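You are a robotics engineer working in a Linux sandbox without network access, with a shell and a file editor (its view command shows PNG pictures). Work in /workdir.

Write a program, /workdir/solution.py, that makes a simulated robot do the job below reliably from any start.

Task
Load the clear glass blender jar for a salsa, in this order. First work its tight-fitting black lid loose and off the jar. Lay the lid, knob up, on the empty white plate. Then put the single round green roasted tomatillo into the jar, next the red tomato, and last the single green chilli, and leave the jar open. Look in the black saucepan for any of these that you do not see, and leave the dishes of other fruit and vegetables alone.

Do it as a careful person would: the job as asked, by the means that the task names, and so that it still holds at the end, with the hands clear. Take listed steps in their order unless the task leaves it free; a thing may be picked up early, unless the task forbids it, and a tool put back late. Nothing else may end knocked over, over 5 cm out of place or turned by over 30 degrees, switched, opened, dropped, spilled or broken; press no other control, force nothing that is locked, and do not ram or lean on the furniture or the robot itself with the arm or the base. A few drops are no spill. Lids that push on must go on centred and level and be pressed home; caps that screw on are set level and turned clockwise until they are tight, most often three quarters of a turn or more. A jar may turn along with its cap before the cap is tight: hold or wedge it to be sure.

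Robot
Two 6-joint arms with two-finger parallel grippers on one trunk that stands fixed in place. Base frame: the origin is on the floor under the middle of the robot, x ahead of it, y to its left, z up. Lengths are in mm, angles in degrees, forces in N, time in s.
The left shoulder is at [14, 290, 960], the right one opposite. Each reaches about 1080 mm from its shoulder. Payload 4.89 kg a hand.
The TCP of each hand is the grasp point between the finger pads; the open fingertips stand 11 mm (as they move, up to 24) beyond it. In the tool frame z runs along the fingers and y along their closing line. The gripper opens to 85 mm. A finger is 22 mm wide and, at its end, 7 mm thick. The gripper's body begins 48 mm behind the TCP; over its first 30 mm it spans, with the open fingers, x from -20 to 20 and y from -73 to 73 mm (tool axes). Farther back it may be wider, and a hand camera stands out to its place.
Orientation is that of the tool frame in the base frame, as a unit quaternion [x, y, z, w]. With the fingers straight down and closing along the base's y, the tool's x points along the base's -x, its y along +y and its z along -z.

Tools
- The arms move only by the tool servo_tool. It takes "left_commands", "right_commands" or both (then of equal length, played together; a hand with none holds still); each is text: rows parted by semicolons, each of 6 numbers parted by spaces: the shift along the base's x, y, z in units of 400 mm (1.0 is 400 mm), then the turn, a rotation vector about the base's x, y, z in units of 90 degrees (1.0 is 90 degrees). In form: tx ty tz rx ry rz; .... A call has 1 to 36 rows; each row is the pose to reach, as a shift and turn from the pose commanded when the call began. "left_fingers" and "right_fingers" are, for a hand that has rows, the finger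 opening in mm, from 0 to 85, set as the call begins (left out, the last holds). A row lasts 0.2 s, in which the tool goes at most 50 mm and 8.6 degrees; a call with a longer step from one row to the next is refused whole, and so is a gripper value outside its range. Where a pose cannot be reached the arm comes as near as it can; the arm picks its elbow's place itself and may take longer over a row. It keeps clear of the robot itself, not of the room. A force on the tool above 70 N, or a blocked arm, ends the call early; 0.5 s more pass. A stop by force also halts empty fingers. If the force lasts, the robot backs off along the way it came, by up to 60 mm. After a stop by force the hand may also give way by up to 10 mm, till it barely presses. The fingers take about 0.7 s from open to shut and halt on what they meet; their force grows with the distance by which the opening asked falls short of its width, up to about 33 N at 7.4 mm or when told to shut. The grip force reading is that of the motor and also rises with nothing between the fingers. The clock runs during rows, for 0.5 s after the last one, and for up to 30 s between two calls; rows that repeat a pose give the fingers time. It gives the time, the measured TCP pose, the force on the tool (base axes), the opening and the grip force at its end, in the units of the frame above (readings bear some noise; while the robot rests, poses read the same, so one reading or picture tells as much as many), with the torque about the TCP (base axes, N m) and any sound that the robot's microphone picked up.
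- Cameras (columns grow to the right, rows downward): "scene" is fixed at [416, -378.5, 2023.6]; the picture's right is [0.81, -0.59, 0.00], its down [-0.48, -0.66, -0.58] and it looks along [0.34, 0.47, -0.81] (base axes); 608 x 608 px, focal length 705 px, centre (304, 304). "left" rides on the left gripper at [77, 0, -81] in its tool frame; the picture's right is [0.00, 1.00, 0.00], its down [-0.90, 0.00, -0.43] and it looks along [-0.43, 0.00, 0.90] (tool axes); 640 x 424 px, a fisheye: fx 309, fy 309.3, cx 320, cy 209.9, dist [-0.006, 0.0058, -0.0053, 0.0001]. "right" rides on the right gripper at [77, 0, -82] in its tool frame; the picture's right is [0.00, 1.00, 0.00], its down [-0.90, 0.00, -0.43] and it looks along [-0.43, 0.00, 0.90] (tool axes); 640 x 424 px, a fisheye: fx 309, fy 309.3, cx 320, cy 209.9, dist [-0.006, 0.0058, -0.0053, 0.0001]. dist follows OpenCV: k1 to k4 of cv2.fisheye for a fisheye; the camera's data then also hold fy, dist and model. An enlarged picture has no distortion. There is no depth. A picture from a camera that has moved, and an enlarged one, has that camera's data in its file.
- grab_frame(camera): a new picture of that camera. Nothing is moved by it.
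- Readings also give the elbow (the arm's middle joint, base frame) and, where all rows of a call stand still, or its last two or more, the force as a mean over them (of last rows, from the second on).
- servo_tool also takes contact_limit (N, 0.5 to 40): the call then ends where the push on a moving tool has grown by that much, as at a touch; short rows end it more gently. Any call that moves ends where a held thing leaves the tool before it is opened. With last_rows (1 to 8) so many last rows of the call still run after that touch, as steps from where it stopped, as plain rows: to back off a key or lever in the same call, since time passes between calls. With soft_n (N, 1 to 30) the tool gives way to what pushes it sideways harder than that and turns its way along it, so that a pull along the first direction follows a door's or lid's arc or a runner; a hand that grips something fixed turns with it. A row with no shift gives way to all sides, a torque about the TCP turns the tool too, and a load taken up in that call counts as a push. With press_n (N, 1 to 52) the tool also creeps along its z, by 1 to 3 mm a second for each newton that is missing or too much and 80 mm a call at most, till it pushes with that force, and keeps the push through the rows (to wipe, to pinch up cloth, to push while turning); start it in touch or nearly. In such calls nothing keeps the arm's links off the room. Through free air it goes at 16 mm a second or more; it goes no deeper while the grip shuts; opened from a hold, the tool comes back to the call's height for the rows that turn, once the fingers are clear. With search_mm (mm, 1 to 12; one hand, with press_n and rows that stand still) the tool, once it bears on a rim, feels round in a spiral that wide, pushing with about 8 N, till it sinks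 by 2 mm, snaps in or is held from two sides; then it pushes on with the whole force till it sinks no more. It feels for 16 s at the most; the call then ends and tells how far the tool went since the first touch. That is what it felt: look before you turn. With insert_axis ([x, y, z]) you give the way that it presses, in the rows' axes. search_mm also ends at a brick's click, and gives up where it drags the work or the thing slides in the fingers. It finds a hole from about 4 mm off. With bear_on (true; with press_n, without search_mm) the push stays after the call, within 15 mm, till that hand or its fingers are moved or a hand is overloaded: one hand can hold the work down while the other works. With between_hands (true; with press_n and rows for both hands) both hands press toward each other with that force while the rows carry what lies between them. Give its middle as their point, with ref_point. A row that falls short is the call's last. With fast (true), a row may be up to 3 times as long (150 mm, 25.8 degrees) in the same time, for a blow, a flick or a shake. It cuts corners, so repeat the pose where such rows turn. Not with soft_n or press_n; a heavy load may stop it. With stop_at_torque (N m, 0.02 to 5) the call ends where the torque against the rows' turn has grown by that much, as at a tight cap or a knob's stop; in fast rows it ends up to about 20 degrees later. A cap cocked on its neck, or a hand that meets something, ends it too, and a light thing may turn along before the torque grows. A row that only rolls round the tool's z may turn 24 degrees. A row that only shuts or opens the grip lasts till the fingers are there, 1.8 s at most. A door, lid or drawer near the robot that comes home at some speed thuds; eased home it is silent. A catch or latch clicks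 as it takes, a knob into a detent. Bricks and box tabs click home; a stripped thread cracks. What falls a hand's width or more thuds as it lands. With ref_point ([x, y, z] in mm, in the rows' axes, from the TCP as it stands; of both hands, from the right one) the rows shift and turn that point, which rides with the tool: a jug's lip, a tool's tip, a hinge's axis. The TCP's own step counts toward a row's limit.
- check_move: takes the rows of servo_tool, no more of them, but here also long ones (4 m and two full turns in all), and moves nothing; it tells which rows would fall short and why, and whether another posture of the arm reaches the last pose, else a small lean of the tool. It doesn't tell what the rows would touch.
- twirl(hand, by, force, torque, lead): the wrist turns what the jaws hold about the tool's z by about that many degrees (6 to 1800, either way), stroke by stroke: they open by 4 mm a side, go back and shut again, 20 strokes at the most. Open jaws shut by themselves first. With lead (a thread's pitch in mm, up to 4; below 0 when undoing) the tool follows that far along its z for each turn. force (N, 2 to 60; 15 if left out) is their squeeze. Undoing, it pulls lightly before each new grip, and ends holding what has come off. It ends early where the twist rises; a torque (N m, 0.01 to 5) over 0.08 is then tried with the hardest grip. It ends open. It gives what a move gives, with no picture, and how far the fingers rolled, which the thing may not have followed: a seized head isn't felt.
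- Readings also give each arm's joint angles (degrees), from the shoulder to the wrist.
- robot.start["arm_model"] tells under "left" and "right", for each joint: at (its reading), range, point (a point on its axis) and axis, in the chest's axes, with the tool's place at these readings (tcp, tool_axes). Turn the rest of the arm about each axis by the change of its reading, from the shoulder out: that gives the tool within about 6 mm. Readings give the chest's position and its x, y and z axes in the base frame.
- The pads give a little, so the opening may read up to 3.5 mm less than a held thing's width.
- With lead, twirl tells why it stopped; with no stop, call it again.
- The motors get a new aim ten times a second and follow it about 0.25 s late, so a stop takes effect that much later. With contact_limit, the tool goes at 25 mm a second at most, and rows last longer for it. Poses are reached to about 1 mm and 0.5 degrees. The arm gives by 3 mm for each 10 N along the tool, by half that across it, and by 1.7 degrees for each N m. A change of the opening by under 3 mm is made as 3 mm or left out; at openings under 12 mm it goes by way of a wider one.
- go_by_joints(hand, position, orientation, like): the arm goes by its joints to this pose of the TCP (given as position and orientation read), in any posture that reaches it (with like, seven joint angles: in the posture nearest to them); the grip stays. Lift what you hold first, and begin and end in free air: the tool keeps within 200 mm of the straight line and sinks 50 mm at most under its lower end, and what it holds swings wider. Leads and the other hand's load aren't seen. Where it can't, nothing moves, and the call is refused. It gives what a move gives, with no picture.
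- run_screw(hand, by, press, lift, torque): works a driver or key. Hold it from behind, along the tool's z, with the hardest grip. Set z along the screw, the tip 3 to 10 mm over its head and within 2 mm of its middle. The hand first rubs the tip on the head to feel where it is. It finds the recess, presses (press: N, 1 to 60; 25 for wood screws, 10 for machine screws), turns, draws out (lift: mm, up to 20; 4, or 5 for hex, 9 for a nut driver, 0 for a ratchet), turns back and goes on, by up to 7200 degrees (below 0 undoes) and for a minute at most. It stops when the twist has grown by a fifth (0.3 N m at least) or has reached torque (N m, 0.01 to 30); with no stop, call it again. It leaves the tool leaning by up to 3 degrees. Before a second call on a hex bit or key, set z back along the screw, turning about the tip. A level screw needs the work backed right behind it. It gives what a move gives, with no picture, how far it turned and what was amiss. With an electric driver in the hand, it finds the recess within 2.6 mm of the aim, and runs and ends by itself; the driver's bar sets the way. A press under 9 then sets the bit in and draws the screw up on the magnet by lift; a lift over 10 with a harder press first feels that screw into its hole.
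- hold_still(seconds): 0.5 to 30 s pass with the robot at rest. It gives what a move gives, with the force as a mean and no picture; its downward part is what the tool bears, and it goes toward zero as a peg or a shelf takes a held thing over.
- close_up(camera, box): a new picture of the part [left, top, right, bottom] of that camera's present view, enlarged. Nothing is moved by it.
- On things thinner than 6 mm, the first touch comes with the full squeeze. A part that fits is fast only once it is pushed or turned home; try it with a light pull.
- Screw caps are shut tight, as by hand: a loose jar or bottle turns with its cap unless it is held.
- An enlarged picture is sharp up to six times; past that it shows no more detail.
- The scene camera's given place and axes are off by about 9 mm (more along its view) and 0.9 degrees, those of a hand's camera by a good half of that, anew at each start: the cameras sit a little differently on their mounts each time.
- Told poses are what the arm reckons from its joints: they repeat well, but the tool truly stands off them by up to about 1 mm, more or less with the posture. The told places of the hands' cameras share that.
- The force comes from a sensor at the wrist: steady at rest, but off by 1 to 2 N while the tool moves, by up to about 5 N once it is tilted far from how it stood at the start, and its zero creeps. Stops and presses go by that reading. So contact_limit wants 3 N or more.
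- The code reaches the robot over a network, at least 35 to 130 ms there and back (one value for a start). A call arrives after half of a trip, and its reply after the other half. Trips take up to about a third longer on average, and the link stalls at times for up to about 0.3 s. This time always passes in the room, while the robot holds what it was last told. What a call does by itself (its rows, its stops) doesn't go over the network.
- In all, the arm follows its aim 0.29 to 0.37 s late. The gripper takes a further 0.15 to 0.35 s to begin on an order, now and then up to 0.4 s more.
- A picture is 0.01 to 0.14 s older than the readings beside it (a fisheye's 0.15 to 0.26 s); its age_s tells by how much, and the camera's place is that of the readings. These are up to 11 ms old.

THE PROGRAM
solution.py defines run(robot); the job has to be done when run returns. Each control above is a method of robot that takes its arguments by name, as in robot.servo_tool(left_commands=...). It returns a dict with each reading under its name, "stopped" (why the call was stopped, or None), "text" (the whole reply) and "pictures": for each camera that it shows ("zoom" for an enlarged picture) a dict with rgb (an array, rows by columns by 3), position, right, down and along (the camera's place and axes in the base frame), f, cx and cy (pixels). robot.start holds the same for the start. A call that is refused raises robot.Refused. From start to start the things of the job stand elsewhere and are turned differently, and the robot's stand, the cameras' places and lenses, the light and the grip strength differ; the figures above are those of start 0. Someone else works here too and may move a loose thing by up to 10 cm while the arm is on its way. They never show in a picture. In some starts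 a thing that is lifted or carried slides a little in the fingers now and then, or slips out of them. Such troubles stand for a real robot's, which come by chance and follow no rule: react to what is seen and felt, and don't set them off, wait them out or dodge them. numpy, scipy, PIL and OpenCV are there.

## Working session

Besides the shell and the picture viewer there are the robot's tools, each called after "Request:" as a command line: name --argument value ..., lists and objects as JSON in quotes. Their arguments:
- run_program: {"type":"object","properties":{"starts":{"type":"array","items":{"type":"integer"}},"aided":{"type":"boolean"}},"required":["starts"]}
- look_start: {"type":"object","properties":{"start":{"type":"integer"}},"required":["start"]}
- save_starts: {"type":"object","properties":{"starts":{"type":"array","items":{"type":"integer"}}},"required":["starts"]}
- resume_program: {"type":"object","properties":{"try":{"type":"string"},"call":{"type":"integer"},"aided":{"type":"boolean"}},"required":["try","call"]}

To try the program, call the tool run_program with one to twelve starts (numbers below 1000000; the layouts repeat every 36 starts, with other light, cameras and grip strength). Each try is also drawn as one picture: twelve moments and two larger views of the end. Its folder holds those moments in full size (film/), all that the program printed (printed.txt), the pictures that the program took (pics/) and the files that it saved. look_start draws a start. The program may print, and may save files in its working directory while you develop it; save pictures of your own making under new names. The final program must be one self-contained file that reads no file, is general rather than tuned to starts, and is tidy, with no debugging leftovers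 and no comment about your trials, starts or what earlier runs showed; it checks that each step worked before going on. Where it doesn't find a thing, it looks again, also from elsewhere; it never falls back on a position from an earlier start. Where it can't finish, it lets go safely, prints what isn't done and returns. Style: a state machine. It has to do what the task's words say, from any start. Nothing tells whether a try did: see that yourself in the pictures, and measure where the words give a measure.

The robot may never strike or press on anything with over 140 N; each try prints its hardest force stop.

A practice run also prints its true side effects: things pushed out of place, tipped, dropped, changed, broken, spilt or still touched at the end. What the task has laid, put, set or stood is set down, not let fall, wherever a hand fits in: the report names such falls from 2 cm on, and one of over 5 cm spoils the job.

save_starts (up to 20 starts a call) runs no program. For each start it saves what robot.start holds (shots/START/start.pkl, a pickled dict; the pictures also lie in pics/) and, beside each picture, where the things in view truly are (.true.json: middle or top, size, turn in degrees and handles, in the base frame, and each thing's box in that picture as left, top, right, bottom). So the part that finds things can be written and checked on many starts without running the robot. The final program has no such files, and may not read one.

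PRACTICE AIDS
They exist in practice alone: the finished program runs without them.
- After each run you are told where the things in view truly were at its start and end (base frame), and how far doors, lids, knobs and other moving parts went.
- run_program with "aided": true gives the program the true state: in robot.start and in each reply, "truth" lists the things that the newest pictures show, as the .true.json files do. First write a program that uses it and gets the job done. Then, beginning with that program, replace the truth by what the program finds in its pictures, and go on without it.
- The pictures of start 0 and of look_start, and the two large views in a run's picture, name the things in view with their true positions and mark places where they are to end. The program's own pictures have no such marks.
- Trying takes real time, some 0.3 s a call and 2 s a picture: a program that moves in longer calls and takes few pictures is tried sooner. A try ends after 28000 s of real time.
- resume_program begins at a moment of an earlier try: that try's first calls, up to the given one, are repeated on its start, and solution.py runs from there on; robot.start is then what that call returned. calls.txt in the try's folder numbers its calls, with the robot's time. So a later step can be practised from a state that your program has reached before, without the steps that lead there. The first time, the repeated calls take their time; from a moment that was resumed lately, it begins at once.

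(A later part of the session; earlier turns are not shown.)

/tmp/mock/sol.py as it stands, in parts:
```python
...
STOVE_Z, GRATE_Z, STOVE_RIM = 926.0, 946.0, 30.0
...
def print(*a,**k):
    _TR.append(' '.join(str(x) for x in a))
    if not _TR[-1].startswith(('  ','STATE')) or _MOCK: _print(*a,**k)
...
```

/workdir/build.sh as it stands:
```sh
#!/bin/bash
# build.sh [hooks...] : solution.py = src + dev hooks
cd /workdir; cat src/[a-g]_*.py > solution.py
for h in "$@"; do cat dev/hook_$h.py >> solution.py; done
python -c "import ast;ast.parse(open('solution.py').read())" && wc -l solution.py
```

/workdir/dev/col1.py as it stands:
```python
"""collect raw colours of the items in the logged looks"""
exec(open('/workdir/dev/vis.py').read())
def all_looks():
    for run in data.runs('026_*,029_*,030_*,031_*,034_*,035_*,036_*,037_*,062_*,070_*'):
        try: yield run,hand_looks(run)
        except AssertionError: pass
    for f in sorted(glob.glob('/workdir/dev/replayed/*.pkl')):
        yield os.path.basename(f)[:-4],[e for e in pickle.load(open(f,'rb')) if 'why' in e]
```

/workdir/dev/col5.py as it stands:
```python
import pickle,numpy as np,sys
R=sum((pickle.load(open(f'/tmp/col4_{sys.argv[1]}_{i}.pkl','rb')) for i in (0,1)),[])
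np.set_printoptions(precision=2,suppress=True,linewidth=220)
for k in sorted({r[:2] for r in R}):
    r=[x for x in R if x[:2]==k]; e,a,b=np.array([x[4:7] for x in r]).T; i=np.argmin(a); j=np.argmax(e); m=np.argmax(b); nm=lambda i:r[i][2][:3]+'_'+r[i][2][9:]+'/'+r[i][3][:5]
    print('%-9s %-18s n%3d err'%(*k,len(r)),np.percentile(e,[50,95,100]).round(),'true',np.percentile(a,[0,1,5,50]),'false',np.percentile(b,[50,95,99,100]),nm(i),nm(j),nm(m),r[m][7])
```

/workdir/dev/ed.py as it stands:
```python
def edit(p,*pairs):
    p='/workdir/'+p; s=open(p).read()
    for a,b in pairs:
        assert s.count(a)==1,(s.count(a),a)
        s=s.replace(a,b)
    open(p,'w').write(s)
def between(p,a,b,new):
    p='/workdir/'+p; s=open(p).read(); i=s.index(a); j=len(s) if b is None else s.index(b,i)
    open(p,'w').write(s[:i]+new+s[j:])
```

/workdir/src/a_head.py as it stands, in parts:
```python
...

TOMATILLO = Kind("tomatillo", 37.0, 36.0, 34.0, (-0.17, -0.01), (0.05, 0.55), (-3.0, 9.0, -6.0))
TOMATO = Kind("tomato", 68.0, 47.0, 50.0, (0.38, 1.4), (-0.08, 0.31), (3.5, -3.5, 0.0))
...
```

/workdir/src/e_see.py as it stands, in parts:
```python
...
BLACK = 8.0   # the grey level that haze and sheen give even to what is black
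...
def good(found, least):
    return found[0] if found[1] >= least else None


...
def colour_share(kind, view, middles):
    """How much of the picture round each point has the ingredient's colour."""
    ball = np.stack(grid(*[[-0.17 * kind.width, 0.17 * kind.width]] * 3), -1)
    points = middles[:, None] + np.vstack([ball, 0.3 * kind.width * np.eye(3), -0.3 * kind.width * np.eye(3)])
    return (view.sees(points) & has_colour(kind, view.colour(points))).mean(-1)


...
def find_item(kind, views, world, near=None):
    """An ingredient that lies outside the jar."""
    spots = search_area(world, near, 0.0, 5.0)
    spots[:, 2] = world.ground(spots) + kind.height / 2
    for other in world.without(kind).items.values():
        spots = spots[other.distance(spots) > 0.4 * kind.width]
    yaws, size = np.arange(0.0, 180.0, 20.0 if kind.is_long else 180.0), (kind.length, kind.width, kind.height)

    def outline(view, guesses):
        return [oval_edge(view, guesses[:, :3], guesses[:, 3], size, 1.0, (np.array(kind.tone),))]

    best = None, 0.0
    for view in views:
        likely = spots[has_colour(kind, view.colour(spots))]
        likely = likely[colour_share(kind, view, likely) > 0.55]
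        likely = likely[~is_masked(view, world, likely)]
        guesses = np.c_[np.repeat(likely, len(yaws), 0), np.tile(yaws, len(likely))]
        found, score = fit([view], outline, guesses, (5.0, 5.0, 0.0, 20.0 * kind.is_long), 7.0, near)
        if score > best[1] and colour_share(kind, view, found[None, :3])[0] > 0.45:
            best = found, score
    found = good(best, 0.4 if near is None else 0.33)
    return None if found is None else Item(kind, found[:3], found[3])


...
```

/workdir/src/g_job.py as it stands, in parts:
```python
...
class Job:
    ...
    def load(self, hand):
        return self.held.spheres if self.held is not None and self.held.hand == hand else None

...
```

Request:
run_program --starts '[408,371,386,364]' --aided true

```text
start 408: the program ran to its end; ended at 312 s after 222 calls; force stops 0; side effects: none; picture: runs/072_start408/film.png
truly, at the start (base frame, mm): blender jar middle [913.0, 66.0, 1017.0], turned -81.0 degrees; blender lid middle [909.0, 90.0, 1150.0], turned -81.0 degrees; enamel plate middle [926.0, 581.0, 911.0], turned 106.0 degrees; roasted tomatillo middle [939.0, -335.0, 964.0], turned -93.0 degrees; plum tomato middle [901.0, -255.0, 972.0], turned -95.0 degrees; jalapeno chilli middle [950.0, 321.0, 911.0], turned 90.0 degrees
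truly, at the end (base frame, mm): blender jar middle [913.0, 66.0, 1017.0], turned -82.0 degrees; blender lid middle [928.0, 579.0, 927.0], turned -71.0 degrees; enamel plate middle [926.0, 581.0, 911.0], turned 106.0 degrees; roasted tomatillo middle [928.0, 84.0, 939.0], turned -93.0 degrees; plum tomato middle [890.0, 84.0, 950.0], turned -84.0 degrees; jalapeno chilli middle [939.0, 98.0, 965.0], turned 104.0 degrees
truly, parts that move: blender rotor turns from 0 (shut) to 360 (open) degrees: -0 at the start, -2.1 to -0 on the way, -2.1 at the end; oven knob turns from 0 (shut) to 240 (open) degrees: 0 at the start, 0 to 0 on the way, 0 at the end; oven light button slides from 0 (shut) to 4 (open) mm: -0 at the start, -0 to -0 on the way, -0 at the end; pot drawer slides from 0 (shut) to 350 (open) mm: 0 at the start, 0 to 0 on the way, 0 at the end; pan drawer slides from 0 (shut) to 350 (open) mm: 0 at the start, 0 to 0 on the way, 0 at the end; front left burner knob turns from 0 (shut) to 160 (open) degrees: 0 at the start, 0 to 0 on the way, 0 at the end; back left burner knob turns from 0 (shut) to 160 (open) degrees: 0 at the start, 0 to 0 on the way, 0 at the end; centre burner knob turns from 0 (shut) to 160 (open) degrees: 0 at the start, 0 to 0 on the way, 0 at the end
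FAR
Could not put it into the jar: the right hand cannot reach it.
The jar is loaded and open.
END clock 312 calls 222 cpu 36 troubles 1

start 371: the program ran to its end; ended at 362 s after 276 calls; force stops 0; side effects: none; picture: runs/072_start371/film.png
truly, at the start (base frame, mm): blender jar middle [834.0, 164.0, 1017.0], turned -126.0 degrees; blender lid middle [848.0, 183.0, 1150.0], turned -126.0 degrees; enamel plate middle [786.0, 616.0, 911.0], turned 158.0 degrees; roasted tomatillo middle [889.0, -284.0, 964.0], turned -93.0 degrees; plum tomato middle [851.0, -205.0, 972.0], turned -95.0 degrees; jalapeno chilli middle [1041.0, 200.0, 911.0], turned -166.0 degrees
truly, at the end (base frame, mm): blender jar middle [837.0, 166.0, 1017.0], turned -126.0 degrees; blender lid middle [785.0, 615.0, 927.0], turned -126.0 degrees; enamel plate middle [786.0, 616.0, 911.0], turned 158.0 degrees; roasted tomatillo middle [856.0, 158.0, 939.0], turned -3.0 degrees; plum tomato middle [831.0, 196.0, 957.0], turned -137.0 degrees; jalapeno chilli middle [877.0, 174.0, 949.0], turned -78.0 degrees; saucepan middle [903.0, -308.0, 1005.0], turned -52.0 degrees
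truly, parts that move: blender rotor turns from 0 (shut) to 360 (open) degrees: -0 at the start, -2.9 to -0 on the way, -2.9 at the end; pot drawer slides from 0 (shut) to 350 (open) mm: 0 at the start, 0 to 0 on the way, 0 at the end; pan drawer slides from 0 (shut) to 350 (open) mm: 0 at the start, 0 to 0 on the way, 0 at the end; oven knob turns from 0 (shut) to 240 (open) degrees: 0 at the start, 0 to 0 on the way, 0 at the end; oven light button slides from 0 (shut) to 4 (open) mm: -0 at the start, -0 to -0 on the way, -0 at the end; front left burner knob turns from 0 (shut) to 160 (open) degrees: 0 at the start, 0 to 0 on the way, 0 at the end; back left burner knob turns from 0 (shut) to 160 (open) degrees: 0 at the start, 0 to 0 on the way, 0 at the end; hood fan switch slides from 0 (shut) to 35 (open) mm: 0 at the start, 0 to 0 on the way, 0 at the end
FAR
Could not put it into the jar: the right hand cannot reach it.
The jar is loaded and open.
END clock 361 calls 276 cpu 49 troubles 1

start 386: the program ran to its end; ended at 341 s after 249 calls; force stops 0; side effects: none; picture: runs/072_start386/film.png
truly, at the start (base frame, mm): blender jar middle [961.0, 144.0, 1017.0], turned 55.0 degrees; blender lid middle [947.0, 125.0, 1150.0], turned 55.0 degrees; enamel plate middle [865.0, 643.0, 911.0], turned 0.0 degrees; roasted tomatillo middle [939.0, -285.0, 964.0], turned -93.0 degrees; plum tomato middle [901.0, -205.0, 972.0], turned -95.0 degrees; jalapeno chilli middle [1034.0, 487.0, 911.0], turned -83.0 degrees
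truly, at the end (base frame, mm): blender jar middle [960.0, 144.0, 1017.0], turned 58.0 degrees; blender lid middle [868.0, 643.0, 927.0], turned 156.0 degrees; enamel plate middle [867.0, 643.0, 911.0], turned 0.0 degrees; roasted tomatillo middle [974.0, 117.0, 939.0], turned 58.0 degrees; plum tomato middle [933.0, 141.0, 954.0], turned 59.0 degrees; jalapeno chilli middle [946.0, 96.0, 947.0], turned 173.0 degrees
truly, parts that move: blender rotor turns from 0 (shut) to 360 (open) degrees: -0 at the start, -0.1 to 10.4 on the way, 10.4 at the end; pot drawer slides from 0 (shut) to 350 (open) mm: 0 at the start, 0 to 0 on the way, 0 at the end; oven knob turns from 0 (shut) to 240 (open) degrees: 0 at the start, 0 to 0 on the way, 0 at the end; pan drawer slides from 0 (shut) to 350 (open) mm: 0 at the start, 0 to 0 on the way, 0 at the end; oven light button slides from 0 (shut) to 4 (open) mm: -0 at the start, -0 to -0 on the way, -0 at the end; front left burner knob turns from 0 (shut) to 160 (open) degrees: 0 at the start, 0 to 0 on the way, 0 at the end; back left burner knob turns from 0 (shut) to 160 (open) degrees: 0 at the start, 0 to 0 on the way, 0 at the end; centre burner knob turns from 0 (shut) to 160 (open) degrees: 0 at the start, 0 to 0 on the way, 0 at the end
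FAR
Could not put it into the jar: the right hand cannot reach it.
The jar is loaded and open.
END clock 341 calls 249 cpu 37 troubles 1

start 364: the program ran to its end; ended at 369 s after 253 calls; force stops 0; side effects: none; picture: runs/072_start364/film.png
truly, at the start (base frame, mm): blender jar middle [878.0, 292.0, 1017.0], turned -13.0 degrees; blender lid middle [854.0, 298.0, 1150.0], turned -13.0 degrees; enamel plate middle [765.0, 709.0, 911.0], turned -152.0 degrees; roasted tomatillo middle [889.0, -285.0, 964.0], turned -93.0 degrees; plum tomato middle [851.0, -205.0, 972.0], turned -95.0 degrees; jalapeno chilli middle [994.0, 487.0, 911.0], turned -88.0 degrees
truly, at the end (base frame, mm): blender jar middle [879.0, 288.0, 1017.0], turned -14.0 degrees; blender lid middle [766.0, 708.0, 927.0], turned -98.0 degrees; enamel plate middle [765.0, 709.0, 911.0], turned -152.0 degrees; roasted tomatillo middle [841.0, 310.0, 936.0], turned -171.0 degrees; plum tomato middle [858.0, 272.0, 947.0], turned 10.0 degrees; jalapeno chilli middle [866.0, 327.0, 956.0], turned 120.0 degrees; saucepan middle [903.0, -308.0, 1005.0], turned -52.0 degrees
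truly, parts that move: blender rotor turns from 0 (shut) to 360 (open) degrees: -0 at the start, -0 to 1.8 on the way, 1.5 at the end; pot drawer slides from 0 (shut) to 350 (open) mm: 0 at the start, 0 to 0 on the way, 0 at the end; oven knob turns from 0 (shut) to 240 (open) degrees: 0 at the start, 0 to 0 on the way, 0 at the end; pan drawer slides from 0 (shut) to 350 (open) mm: 0 at the start, 0 to 0 on the way, 0 at the end; oven light button slides from 0 (shut) to 4 (open) mm: -0 at the start, -0 to -0 on the way, -0 at the end; front left burner knob turns from 0 (shut) to 160 (open) degrees: 0 at the start, 0 to 0 on the way, 0 at the end; back left burner knob turns from 0 (shut) to 160 (open) degrees: 0 at the start, 0 to 0 on the way, 0 at the end; centre burner knob turns from 0 (shut) to 160 (open) degrees: 0 at the start, 0 to 0 on the way, 0 at the end
FAR
Could not put it into the jar: the right hand cannot reach it.
The jar is loaded and open.
END clock 369 calls 253 cpu 45 troubles 1
```

```bash
cd /workdir && ./build.sh && python dev/audit.py '072_*' | cut -c1-150
```

```text
1990 solution.py
find_aim_error         near       n   8 min 0.85 (072_408) med 0.88  err max 0 (072_364)
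find_corner            near       n   4 min 0.53 (072_371) med 0.59  err max 0 (072_364)
find_handle            near       n   4 min 0.56 (072_364) med 0.63  err max 2 (072_408)
find_handle            survey     n  12 min 0.40 (072_364) med 0.67  err max 2 (072_364)
find_item chilli       near       n   6 min 0.67 (072_371) med 0.73  err max 15 (072_371)
find_item chilli       survey     n   8 min 0.64 (072_371) med 0.68  err max 10 (072_371)
find_item tomatillo    near       n   8 min 0.44 (072_408) med 0.54  err max 3 (072_386)
find_item tomatillo    survey     n   4 min 0.41 (072_408) med 0.48  err max 2 (072_371)
find_item tomato       near       n   9 min 0.54 (072_408) med 0.66  err max 4 (072_408)
find_item tomato       survey     n   8 min 0.47 (072_408) med 0.56  err max 3 (072_364)
find_jar               near       n  36 min 0.44 (072_364) med 0.54  err max 4 (072_386)
find_jar               survey     n   8 min 0.49 (072_408) med 0.53  err max 2 (072_364)
find_knob              near       n  16 min 0.63 (072_408) med 0.74  err max 4 (072_371)
find_knob              survey     n  12 min 0.53 (072_364) med 0.69  err max 6 (072_364)
find_mount_error       near       n  16 min 0.66 (072_408) med 0.71  err max 0 (072_364)
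find_pan               near       n   9 min 0.63 (072_386) med 0.69  err max 2 (072_364)
find_pan               survey     n  12 min 0.69 (072_408) med 0.72  err max 2 (072_371)
find_plate             near       n   4 min 0.45 (072_364) med 0.51  err max 5 (072_386)
find_plate             survey     n  12 min 0.58 (072_364) med 0.72  err max 5 (072_364)
force                  calibrate  n  24 min -3.48 (072_386) med -1.30  err max 0 (072_364)
force                  deliver    n  57 min -4.24 (072_386) med -1.39  err max 0 (072_364)
force                  lay_lid    n  24 min -3.09 (072_408) med -1.42  err max 0 (072_364)
force                  peek       n  12 min -3.47 (072_386) med -1.41  err max 0 (072_364)
force                  pick       n 138 min -3.35 (072_364) med -0.92  err max 0 (072_364)
force                  pull_lid   n  49 min -5.13 (072_371) med -1.52  err max 0 (072_364)
force                  set_down   n  45 min -1.93 (072_371) med -1.04  err max 0 (072_364)
force                  slide_jar  n  18 min -10.07 (072_371) med -1.65  err max 0 (072_371)
force                  survey     n  52 min -2.47 (072_386) med -1.28  err max 0 (072_364)
force                  turn_back  n  14 min -4.18 (072_386) med -1.75  err max 0 (072_364)
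force                  turn_jar   n  15 min -3.98 (072_364) med -1.36  err max 0 (072_364)
072_364 deliver Could not put it into the jar: the right hand cannot reach it.
072_371 pick find_item chilli [1055.4  204.   912. ] yaw 4 0.71 err 15 BIG
072_371 pick find_item chilli [1054.7  204.   912. ] yaw 6 0.73 err 14 BIG
072_371 deliver Could not put it into the jar: the right hand cannot reach it.
072_386 deliver Could not put it into the jar: the right hand cannot reach it.
072_408 deliver Could not put it into the jar: the right hand cannot reach it.
```

```bash
cd /workdir && python - <<'E'
exec(open('dev/ed.py').read())
edit('src/e_see.py',
('''        if score > best[1] and colour_share(kind, view, found[None, :3])[0] > 0.45:
            best = found, score
    found = good(best, 0.4 if near is None else 0.33)
''','''        if found is not None and colour_share(kind, view, found[None, :3])[0] > 0.45:
            score += 0.1 * (found[2] > GRATE_Z)  # edges are fainter in the dark of the stove
            best = max(best, (found, score), key=lambda pair: pair[1])
    found = good(best, 0.4)
'''))
E
cat >> dev/col1.py <<'E'
if os.environ.get('DARK'):
    _lp=data.loadpic; _rng=np.random.default_rng(1); _g=np.array([1.04,1,0.95]); _k=float(os.environ['DARK'])
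    def _dark(f):
        p=_lp(f); p['rgb']=(cv2.GaussianBlur(p['rgb'].astype(np.float32),(0,0),0.7)*_k*_g+_rng.normal(0,2.0,p['rgb'].shape)).clip(0,255).astype(np.uint8); return p
    data.loadpic=_dark; _gain0=_gain
    def _gain(c):
        c=np.array(c,float)
        if c.mean()<2: c=np.log(c*100+20)
        c=(np.exp(c)-12)*_k*_g-BLACK; return c/c.mean()
E
export OMP_NUM_THREADS=1 OPENBLAS_NUM_THREADS=1; (python dev/col4.py 0 & python dev/col4.py 1; wait); python dev/col5.py src | grep -v "^in"; echo DARK; (DARK=0.75 python dev/col4.py 0 & DARK=0.75 python dev/col4.py 1; wait); python dev/col5.py src | grep -v "after2.*tomat\|tomato0"
```

```text
chilli    measure_item       n186 err [ 8. 14. 17.] true [0.48 0.5  0.57 0.72] false [0.   0.43 0.46 0.54] 037_226/153_l 069_335/069_l 031_155/048_l [434. 236.  12.]
chilli    survey             n226 err [  7.  11. 999.] true [0.   0.53 0.57 0.64] false [0.   0.   0.   0.47] 070_371/220_r 070_371/220_r 026_94/017_r [386. 206.  12.]
tomatillo measure_item       n164 err [1. 3. 3.] true [0.48 0.5  0.56 0.66] false [0. 0. 0. 0.] 070_395/143_l 036_222/135_r 026_63/121_r None
tomatillo survey             n202 err [ 2.  8. 12.] true [0.4  0.45 0.47 0.62] false [0.   0.31 0.37 0.39] 029_74/152_r 063_300/038_r 069_325/038_r [ 253. -281.   64.]
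tomato    measure_item       n188 err [2. 4. 6.] true [0.64 0.66 0.69 0.75] false [0. 0. 0. 0.] 071_408/239_r 036_244/158_r 026_63/138_r None
tomato    survey             n211 err [  3.   6. 663.] true [0.26 0.27 0.59 0.68] false [0.27 0.33 0.38 0.39] 070_395/115_l 069_328/146_l 037_220/037_r [436. 436.  25.]
DARK
chilli    measure_item       n186 err [ 8. 14. 23.] true [0.46 0.51 0.56 0.7 ] false [0.   0.41 0.45 0.53] 037_226/153_l 031_155/048_l 031_155/048_l [434. 235.  12.]
chilli    survey             n226 err [  7.  12. 999.] true [0.   0.51 0.53 0.62] false [0.   0.   0.   0.48] 070_371/220_r 070_371/220_r 026_94/017_r [386. 206.  12.]
in        chilli0 after0     n144 err [0. 0. 0.] true [0. 0. 0. 0.] false [0.   0.   0.   0.07] 026_63/136_r 026_63/136_r 068_323/120_l None
in        chilli0 after1     n138 err [0. 0. 0.] true [0. 0. 0. 0.] false [0. 0. 0. 0.] 026_63/156_l 026_63/156_l 026_63/156_l None
in        chilli1 after2     n132 err [0. 0. 0.] true [0.29 0.35 0.75 1.  ] false [1. 1. 1. 1.] 031_184/144_l 026_63/175_l 026_65/116_r None
in        tomatillo0 after0  n  4 err [0. 0. 0.] true [0. 0. 0. 0.] false [0. 0. 0. 0.] 029_74/102_r 029_74/102_r 029_74/102_r None
in        tomatillo1 after0  n140 err [0. 0. 0.] true [0.79 0.81 0.93 1.  ] false [1. 1. 1. 1.] 031_185/083_r 026_63/136_r 026_63/136_r None
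in        tomatillo1 after1  n138 err [0. 0. 0.] true [0.57 0.64 0.79 0.93] false [0.93 1.   1.   1.  ] 034_132/193_l 026_63/156_l 026_65/095_r None
in        tomatillo1 after2  n132 err [0. 0. 0.] true [0.36 0.45 0.5  0.93] false [0.93 1.   1.   1.  ] 071_401/186_l 026_63/175_l 026_68/134_l None
in        tomato1 after1     n138 err [0. 0. 0.] true [1. 1. 1. 1.] false [1. 1. 1. 1.] 026_63/156_l 026_63/156_l 026_63/156_l None
in        tomato1 after2     n132 err [0. 0. 0.] true [1. 1. 1. 1.] false [1. 1. 1. 1.] 026_63/175_l 026_63/175_l 026_63/175_l None
tomatillo measure_item       n164 err [  1.   3. 999.] true [0.   0.   0.5  0.62] false [0.  0.  0.  0.2] 035_202/156_r 035_202/156_r 069_326/125_r [ 253. -351.   63.]
tomatillo survey             n202 err [  3.   8. 999.] true [0.   0.39 0.44 0.58] false [0.2  0.35 0.38 0.43] 035_205/037_r 035_205/037_r 036_219/038_r [ 246. -281.   64.]
tomato    measure_item       n188 err [2. 4. 6.] true [0.62 0.64 0.66 0.74] false [0. 0. 0. 0.] 071_408/239_r 030_173/088_r 026_63/138_r None
tomato    survey             n211 err [  2.   6. 666.] true [0.25 0.26 0.56 0.67] false [0.26 0.32 0.36 0.38] 070_386/172_l 070_364/156_l 029_76/027_r [438. 446.  25.]
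```

```bash
cd /workdir && export OMP_NUM_THREADS=1 OPENBLAS_NUM_THREADS=1; rm -rf src_t; cp -r src src_t; sed -i 's/(-0.17, -0.01), (0.05, 0.55)/(-0.17, 0.005), (0.06, 0.55)/' src_t/a_head.py; export SRC=src_t; time (python dev/col4.py 0 & python dev/col4.py 1; wait); python dev/col5.py src_t | grep "tomatillo"; echo DARK; (DARK=0.75 python dev/col4.py 0 & DARK=0.75 python dev/col4.py 1; wait); python dev/col5.py src_t | grep "tomatillo"; python - <<'P'
import pickle,numpy as np
for s in('src','src_t'):
  R=sum((pickle.load(open(f'/tmp/col4_{s}_{i}.pkl','rb')) for i in (0,1)),[])
  print(s,[(x[1][:3],x[2],round(x[5],2)) for x in R if x[0]=='tomatillo' and x[5]<0.42])
  print([(x[2],round(x[6],2),x[7]) for x in sorted([x for x in R if x[0]=='tomatillo'],key=lambda x:-x[6])[:6]])
P
```

```text
in        tomatillo0 after0  n  4 err [0. 0. 0.] true [0. 0. 0. 0.] false [0. 0. 0. 0.] 029_74/102_r 029_74/102_r 029_74/102_r None
in        tomatillo1 after0  n140 err [0. 0. 0.] true [0.93 1.   1.   1.  ] false [1. 1. 1. 1.] 070_386/224_l 026_63/136_r 026_63/136_r None
in        tomatillo1 after1  n138 err [0. 0. 0.] true [0.71 0.79 0.86 1.  ] false [1. 1. 1. 1.] 029_78/140_l 026_63/156_l 026_63/156_l None
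in        tomatillo1 after2  n132 err [0. 0. 0.] true [0.36 0.36 0.43 0.93] false [0.93 1.   1.   1.  ] 029_78/157_l 026_63/175_l 026_63/175_l None
tomatillo measure_item       n164 err [  1.   3. 999.] true [0.   0.49 0.56 0.66] false [0. 0. 0. 0.] 071_408/192_r 071_408/192_r 026_63/121_r None
tomatillo survey             n202 err [ 2.  8. 12.] true [0.4  0.45 0.47 0.62] false [0.   0.3  0.37 0.39] 029_74/152_r 063_300/038_r 069_325/038_r [ 253. -281.   64.]
DARK
in        tomatillo0 after0  n  4 err [0. 0. 0.] true [0. 0. 0. 0.] false [0. 0. 0. 0.] 029_74/102_r 029_74/102_r 029_74/102_r None
in        tomatillo1 after0  n140 err [0. 0. 0.] true [0.93 0.96 1.   1.  ] false [1. 1. 1. 1.] 030_155/082_l 026_63/136_r 026_63/136_r None
in        tomatillo1 after1  n138 err [0. 0. 0.] true [0.79 0.79 0.86 1.  ] false [1. 1. 1. 1.] 029_78/140_l 026_63/156_l 026_65/095_r None
in        tomatillo1 after2  n132 err [0. 0. 0.] true [0.36 0.43 0.5  0.93] false [0.93 1.   1.   1.  ] 071_401/186_l 026_63/175_l 026_68/134_l None
tomatillo measure_item       n164 err [1. 3. 5.] true [0.43 0.47 0.51 0.62] false [0.   0.   0.   0.31] 071_408/095_r 036_222/135_r 069_331/092_r [ 194. -225.   64.]
tomatillo survey             n202 err [ 3.  8. 16.] true [0.35 0.39 0.46 0.58] false [0.23 0.35 0.39 0.43] 029_74/152_r 063_300/038_r 036_219/038_r [ 246. -281.   64.]
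src [('sur', '029_start74', np.float64(0.39)), ('sur', '029_start74', np.float64(0.35)), ('sur', '029_start74', np.float64(0.39)), ('sur', '029_start74', np.float64(0.42)), ('sur', '029_start74', np.float64(0.41)), ('mea', '035_start202', 0.0), ('mea', '069_start332', 0.0), ('sur', '035_start205', 0.0), ('mea', '035_start205', 0.0)]
[('036_start219', np.float64(0.43), array([ 246., -281.,   64.])), ('069_start330', np.float64(0.43), array([ 250., -281.,   64.])), ('069_start335', np.float64(0.38), array([ 248., -287.,   64.])), ('068_start320', np.float64(0.37), array([302., 399.,  17.])), ('037_start217', np.float64(0.36), array([ 253., -286.,   64.])), ('071_start410', np.float64(0.36), array([ 222., -306.,   64.]))]
src_t [('sur', '029_start74', np.float64(0.39)), ('sur', '029_start74', np.float64(0.35)), ('sur', '029_start74', np.float64(0.39)), ('sur', '029_start74', np.float64(0.42)), ('sur', '029_start74', np.float64(0.41))]
[('036_start219', np.float64(0.43), array([ 246., -281.,   64.])), ('069_start330', np.float64(0.43), array([ 250., -281.,   64.])), ('034_start121', np.float64(0.39), array([ 192., -357.,   63.])), ('069_start335', np.float64(0.38), array([ 248., -287.,   64.])), ('068_start320', np.float64(0.37), array([302., 399.,  17.])), ('036_start214', np.float64(0.37), array([ 249., -132.,   64.]))]
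real	1m39.669s
user	3m2.507s
sys	0m7.946s
```

```bash
cd /workdir && export OMP_NUM_THREADS=1 OPENBLAS_NUM_THREADS=1; rm -rf src_t; sed -i 's/(-0.17, -0.01), (0.05, 0.55)/(-0.17, 0.005), (0.05, 0.55)/' src/a_head.py; (python dev/col4.py 0 & python dev/col4.py 1; wait); python dev/col5.py src | grep "tomatillo"; sed -i "s#exec(open('/workdir/dev/vis.py').read())#exec(open('/workdir/dev/col1.py').read())#" dev/replay.py; echo DARK; time DARK=0.75 dev/replay.sh '036_*,062_*' corner,pan,plate,knob,jar
```

```text
in        tomatillo0 after0  n  4 err [0. 0. 0.] true [0. 0. 0. 0.] false [0. 0. 0. 0.] 029_74/102_r 029_74/102_r 029_74/102_r None
in        tomatillo1 after0  n140 err [0. 0. 0.] true [0.93 1.   1.   1.  ] false [1. 1. 1. 1.] 070_386/224_l 026_63/136_r 026_63/136_r None
in        tomatillo1 after1  n138 err [0. 0. 0.] true [0.79 0.81 0.86 1.  ] false [1. 1. 1. 1.] 029_78/140_l 026_63/156_l 026_63/156_l None
in        tomatillo1 after2  n132 err [0. 0. 0.] true [0.36 0.36 0.43 1.  ] false [1. 1. 1. 1.] 029_78/157_l 026_63/175_l 026_63/175_l None
tomatillo measure_item       n164 err [1. 3. 3.] true [0.48 0.5  0.56 0.66] false [0. 0. 0. 0.] 070_395/143_l 036_222/135_r 026_63/121_r None
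tomatillo survey             n202 err [ 2.  8. 12.] true [0.4  0.45 0.47 0.62] false [0.1  0.32 0.37 0.39] 029_74/152_r 063_300/038_r 069_325/038_r [ 253. -281.   64.]
DARK
corner    survey           n 48 err 4/6/7 true 0.47/0.63 false 0.45/0.52 margin 0.11 062_238 261_r | worst 036_232 037_r
jar       measure_handle2  n 24 err 1/3/5 true 0.36/0.53 false 0.23/0.31 margin 0.13 062_235 064_r | worst 036_213 046_r
jar       measure_jar2     n106 err 2/3/9 true 0.30/0.48 false 0.20/0.42 margin 0.09 036_232 126_r | worst 036_242 140_r
jar       peek11           n 72 err 1/2/3 true 0.31/0.51 false 0.22/0.37 margin 0.00 036_214 217_l | worst 036_213 118_l
jar       survey4          n 24 err 2/3/4 true 0.34/0.47 false 0.16/0.21 margin 0.21 036_212 223_r | worst 036_219 248_r
knob      measure_knob0    n 24 err 1/3/3 true 0.58/0.67 false 0.19/0.22 margin 0.36 036_216 121_l | worst 036_215 089_l
knob      measure_knob1    n 78 err 1/2/3 true 0.39/0.70 false 0.29/0.41 margin 0.06 062_240 045_l | worst 062_235 072_l
knob      survey0          n 24 err 1/3/4 true 0.53/0.68 false 0.30/0.40 margin 0.17 062_237 224_r | worst 036_229 219_r
knob      survey1          n 24 err 2/3/5 true 0.58/0.66 false 0.32/0.38 margin 0.22 062_247 037_r | worst 036_216 037_r
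pan       survey           n 48 err 2/3/4 true 0.65/0.71 false 0.49/0.53 margin 0.18 036_209 038_r | worst 036_219 248_r
plate     measure          n 24 err 2/3/8 true 0.44/0.52 false 0.26/0.33 margin 0.15 062_238 148_r | worst 036_213 076_r
plate     survey           n 48 err 2/3/4 true 0.51/0.67 false 0.31/0.37 margin 0.22 062_238 261_r | worst 036_209 038_r
real	6m10.616s
user	12m1.542s
sys	0m3.827s
```

```bash
cd /workdir && ./build.sh && md5sum solution.py && awk 'length>120' solution.py | wc -l && grep -n -E "DEV|pickle|open\(|truth" solution.py; python -m py_compile solution.py && cp solution.py final_073.py; rm -rf src_bak_072; cp -r src src_bak_072; diff final_071.py solution.py
```

```text
1991 solution.py
a20c8fc4330713c2c7f32e78da768868  solution.py
0
54,56c54,56
< TOMATILLO = Kind("tomatillo", 37.0, 36.0, 34.0, (-0.2, -0.02), (0.05, 0.5), (-3.0, 9.0, -6.0))
< TOMATO = Kind("tomato", 68.0, 47.0, 50.0, (0.4, 1.4), (-0.15, 0.25), (3.5, -3.5, 0.0))
< CHILLI = Kind("chilli", 66.0, 26.0, 24.0, (-0.8, -0.2), (-0.04, 0.6), (-6.0, 8.0, -2.0))
---
> TOMATILLO = Kind("tomatillo", 37.0, 36.0, 34.0, (-0.17, 0.005), (0.05, 0.55), (-3.0, 9.0, -6.0))
> TOMATO = Kind("tomato", 68.0, 47.0, 50.0, (0.38, 1.4), (-0.08, 0.31), (3.5, -3.5, 0.0))
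> CHILLI = Kind("chilli", 66.0, 26.0, 24.0, (-0.8, -0.16), (0.0, 0.65), (-6.0, 8.0, -2.0))
714a715,716
> BLACK = 8.0   # the grey level that haze and sheen give even to what is black
> GRAIN = 12.0  # added to a picture, so that its logarithm is calm in the dark
732c734
<     cast: tuple = (0.0, 0.0, 0.0)         # the logarithms of the colour that it gives the counter
---
>     cast: tuple = (1.0, 1.0, 1.0)         # how strongly it shows red, green and blue on the counter
740,741c742,744
<         self.logs = [np.log(cv2.GaussianBlur(self.rgb, (0, 0), blur) + 12.0) - np.float32(camera.cast)
<                      for blur in BLURS]
---
>         blurred = [cv2.GaussianBlur(self.rgb, (0, 0), blur) for blur in BLURS]
>         self.logs = [np.log(image + GRAIN) for image in blurred]
>         self.colours = np.log((blurred[1] - BLACK) / np.float32(camera.cast) + BLACK + GRAIN)
782,783c785,786
<         """Logarithms of red, green and blue where the points are."""
<         return self.sample(self.logs[1], self.project(points))
---
>         """Logarithms of red, green and blue where the points are, so balanced that the counter and black are grey."""
>         return self.sample(self.colours, self.project(points))
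1011c1014,1016
<     return np.median(np.vstack([view.colour(counter[view.sees(counter)]) for view in views]), 0)
---
>     logs = np.median(np.vstack([view.colour(counter[view.sees(counter)]) for view in views]), 0)
>     light = np.exp(logs) - GRAIN - BLACK
>     return light / light.mean()
1088,1089c1093,1095
<         if score > best[1] and colour_share(kind, view, found[None, :3])[0] > 0.45:
<             best = found, score
---
>         if found is not None and colour_share(kind, view, found[None, :3])[0] > 0.45:
>             score += 0.1 * (found[2] > GRATE_Z)  # edges are fainter in the dark of the stove
>             best = max(best, (found, score), key=lambda pair: pair[1])
1103c1109
<     change = view.logs[1] - np.median(view.colour(counter[view.sees(counter)]), 0)
---
>     change = view.logs[1] - np.median(view.sample(view.logs[1], view.project(counter[view.sees(counter)])), 0)
1409c1415
<             for hand in self.free_hands():
---
>             for hand in HANDS:
1411c1417
<             views += self.look(*self.free_hands())
---
>             views += self.look(*HANDS)
1477c1483
<         """Clutter is whatever is not known, and it takes the views of both hands to tell where it stands."""
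---
>         """Clutter is whatever is not known, and it takes the clear views of both hands to tell where it stands."""
```

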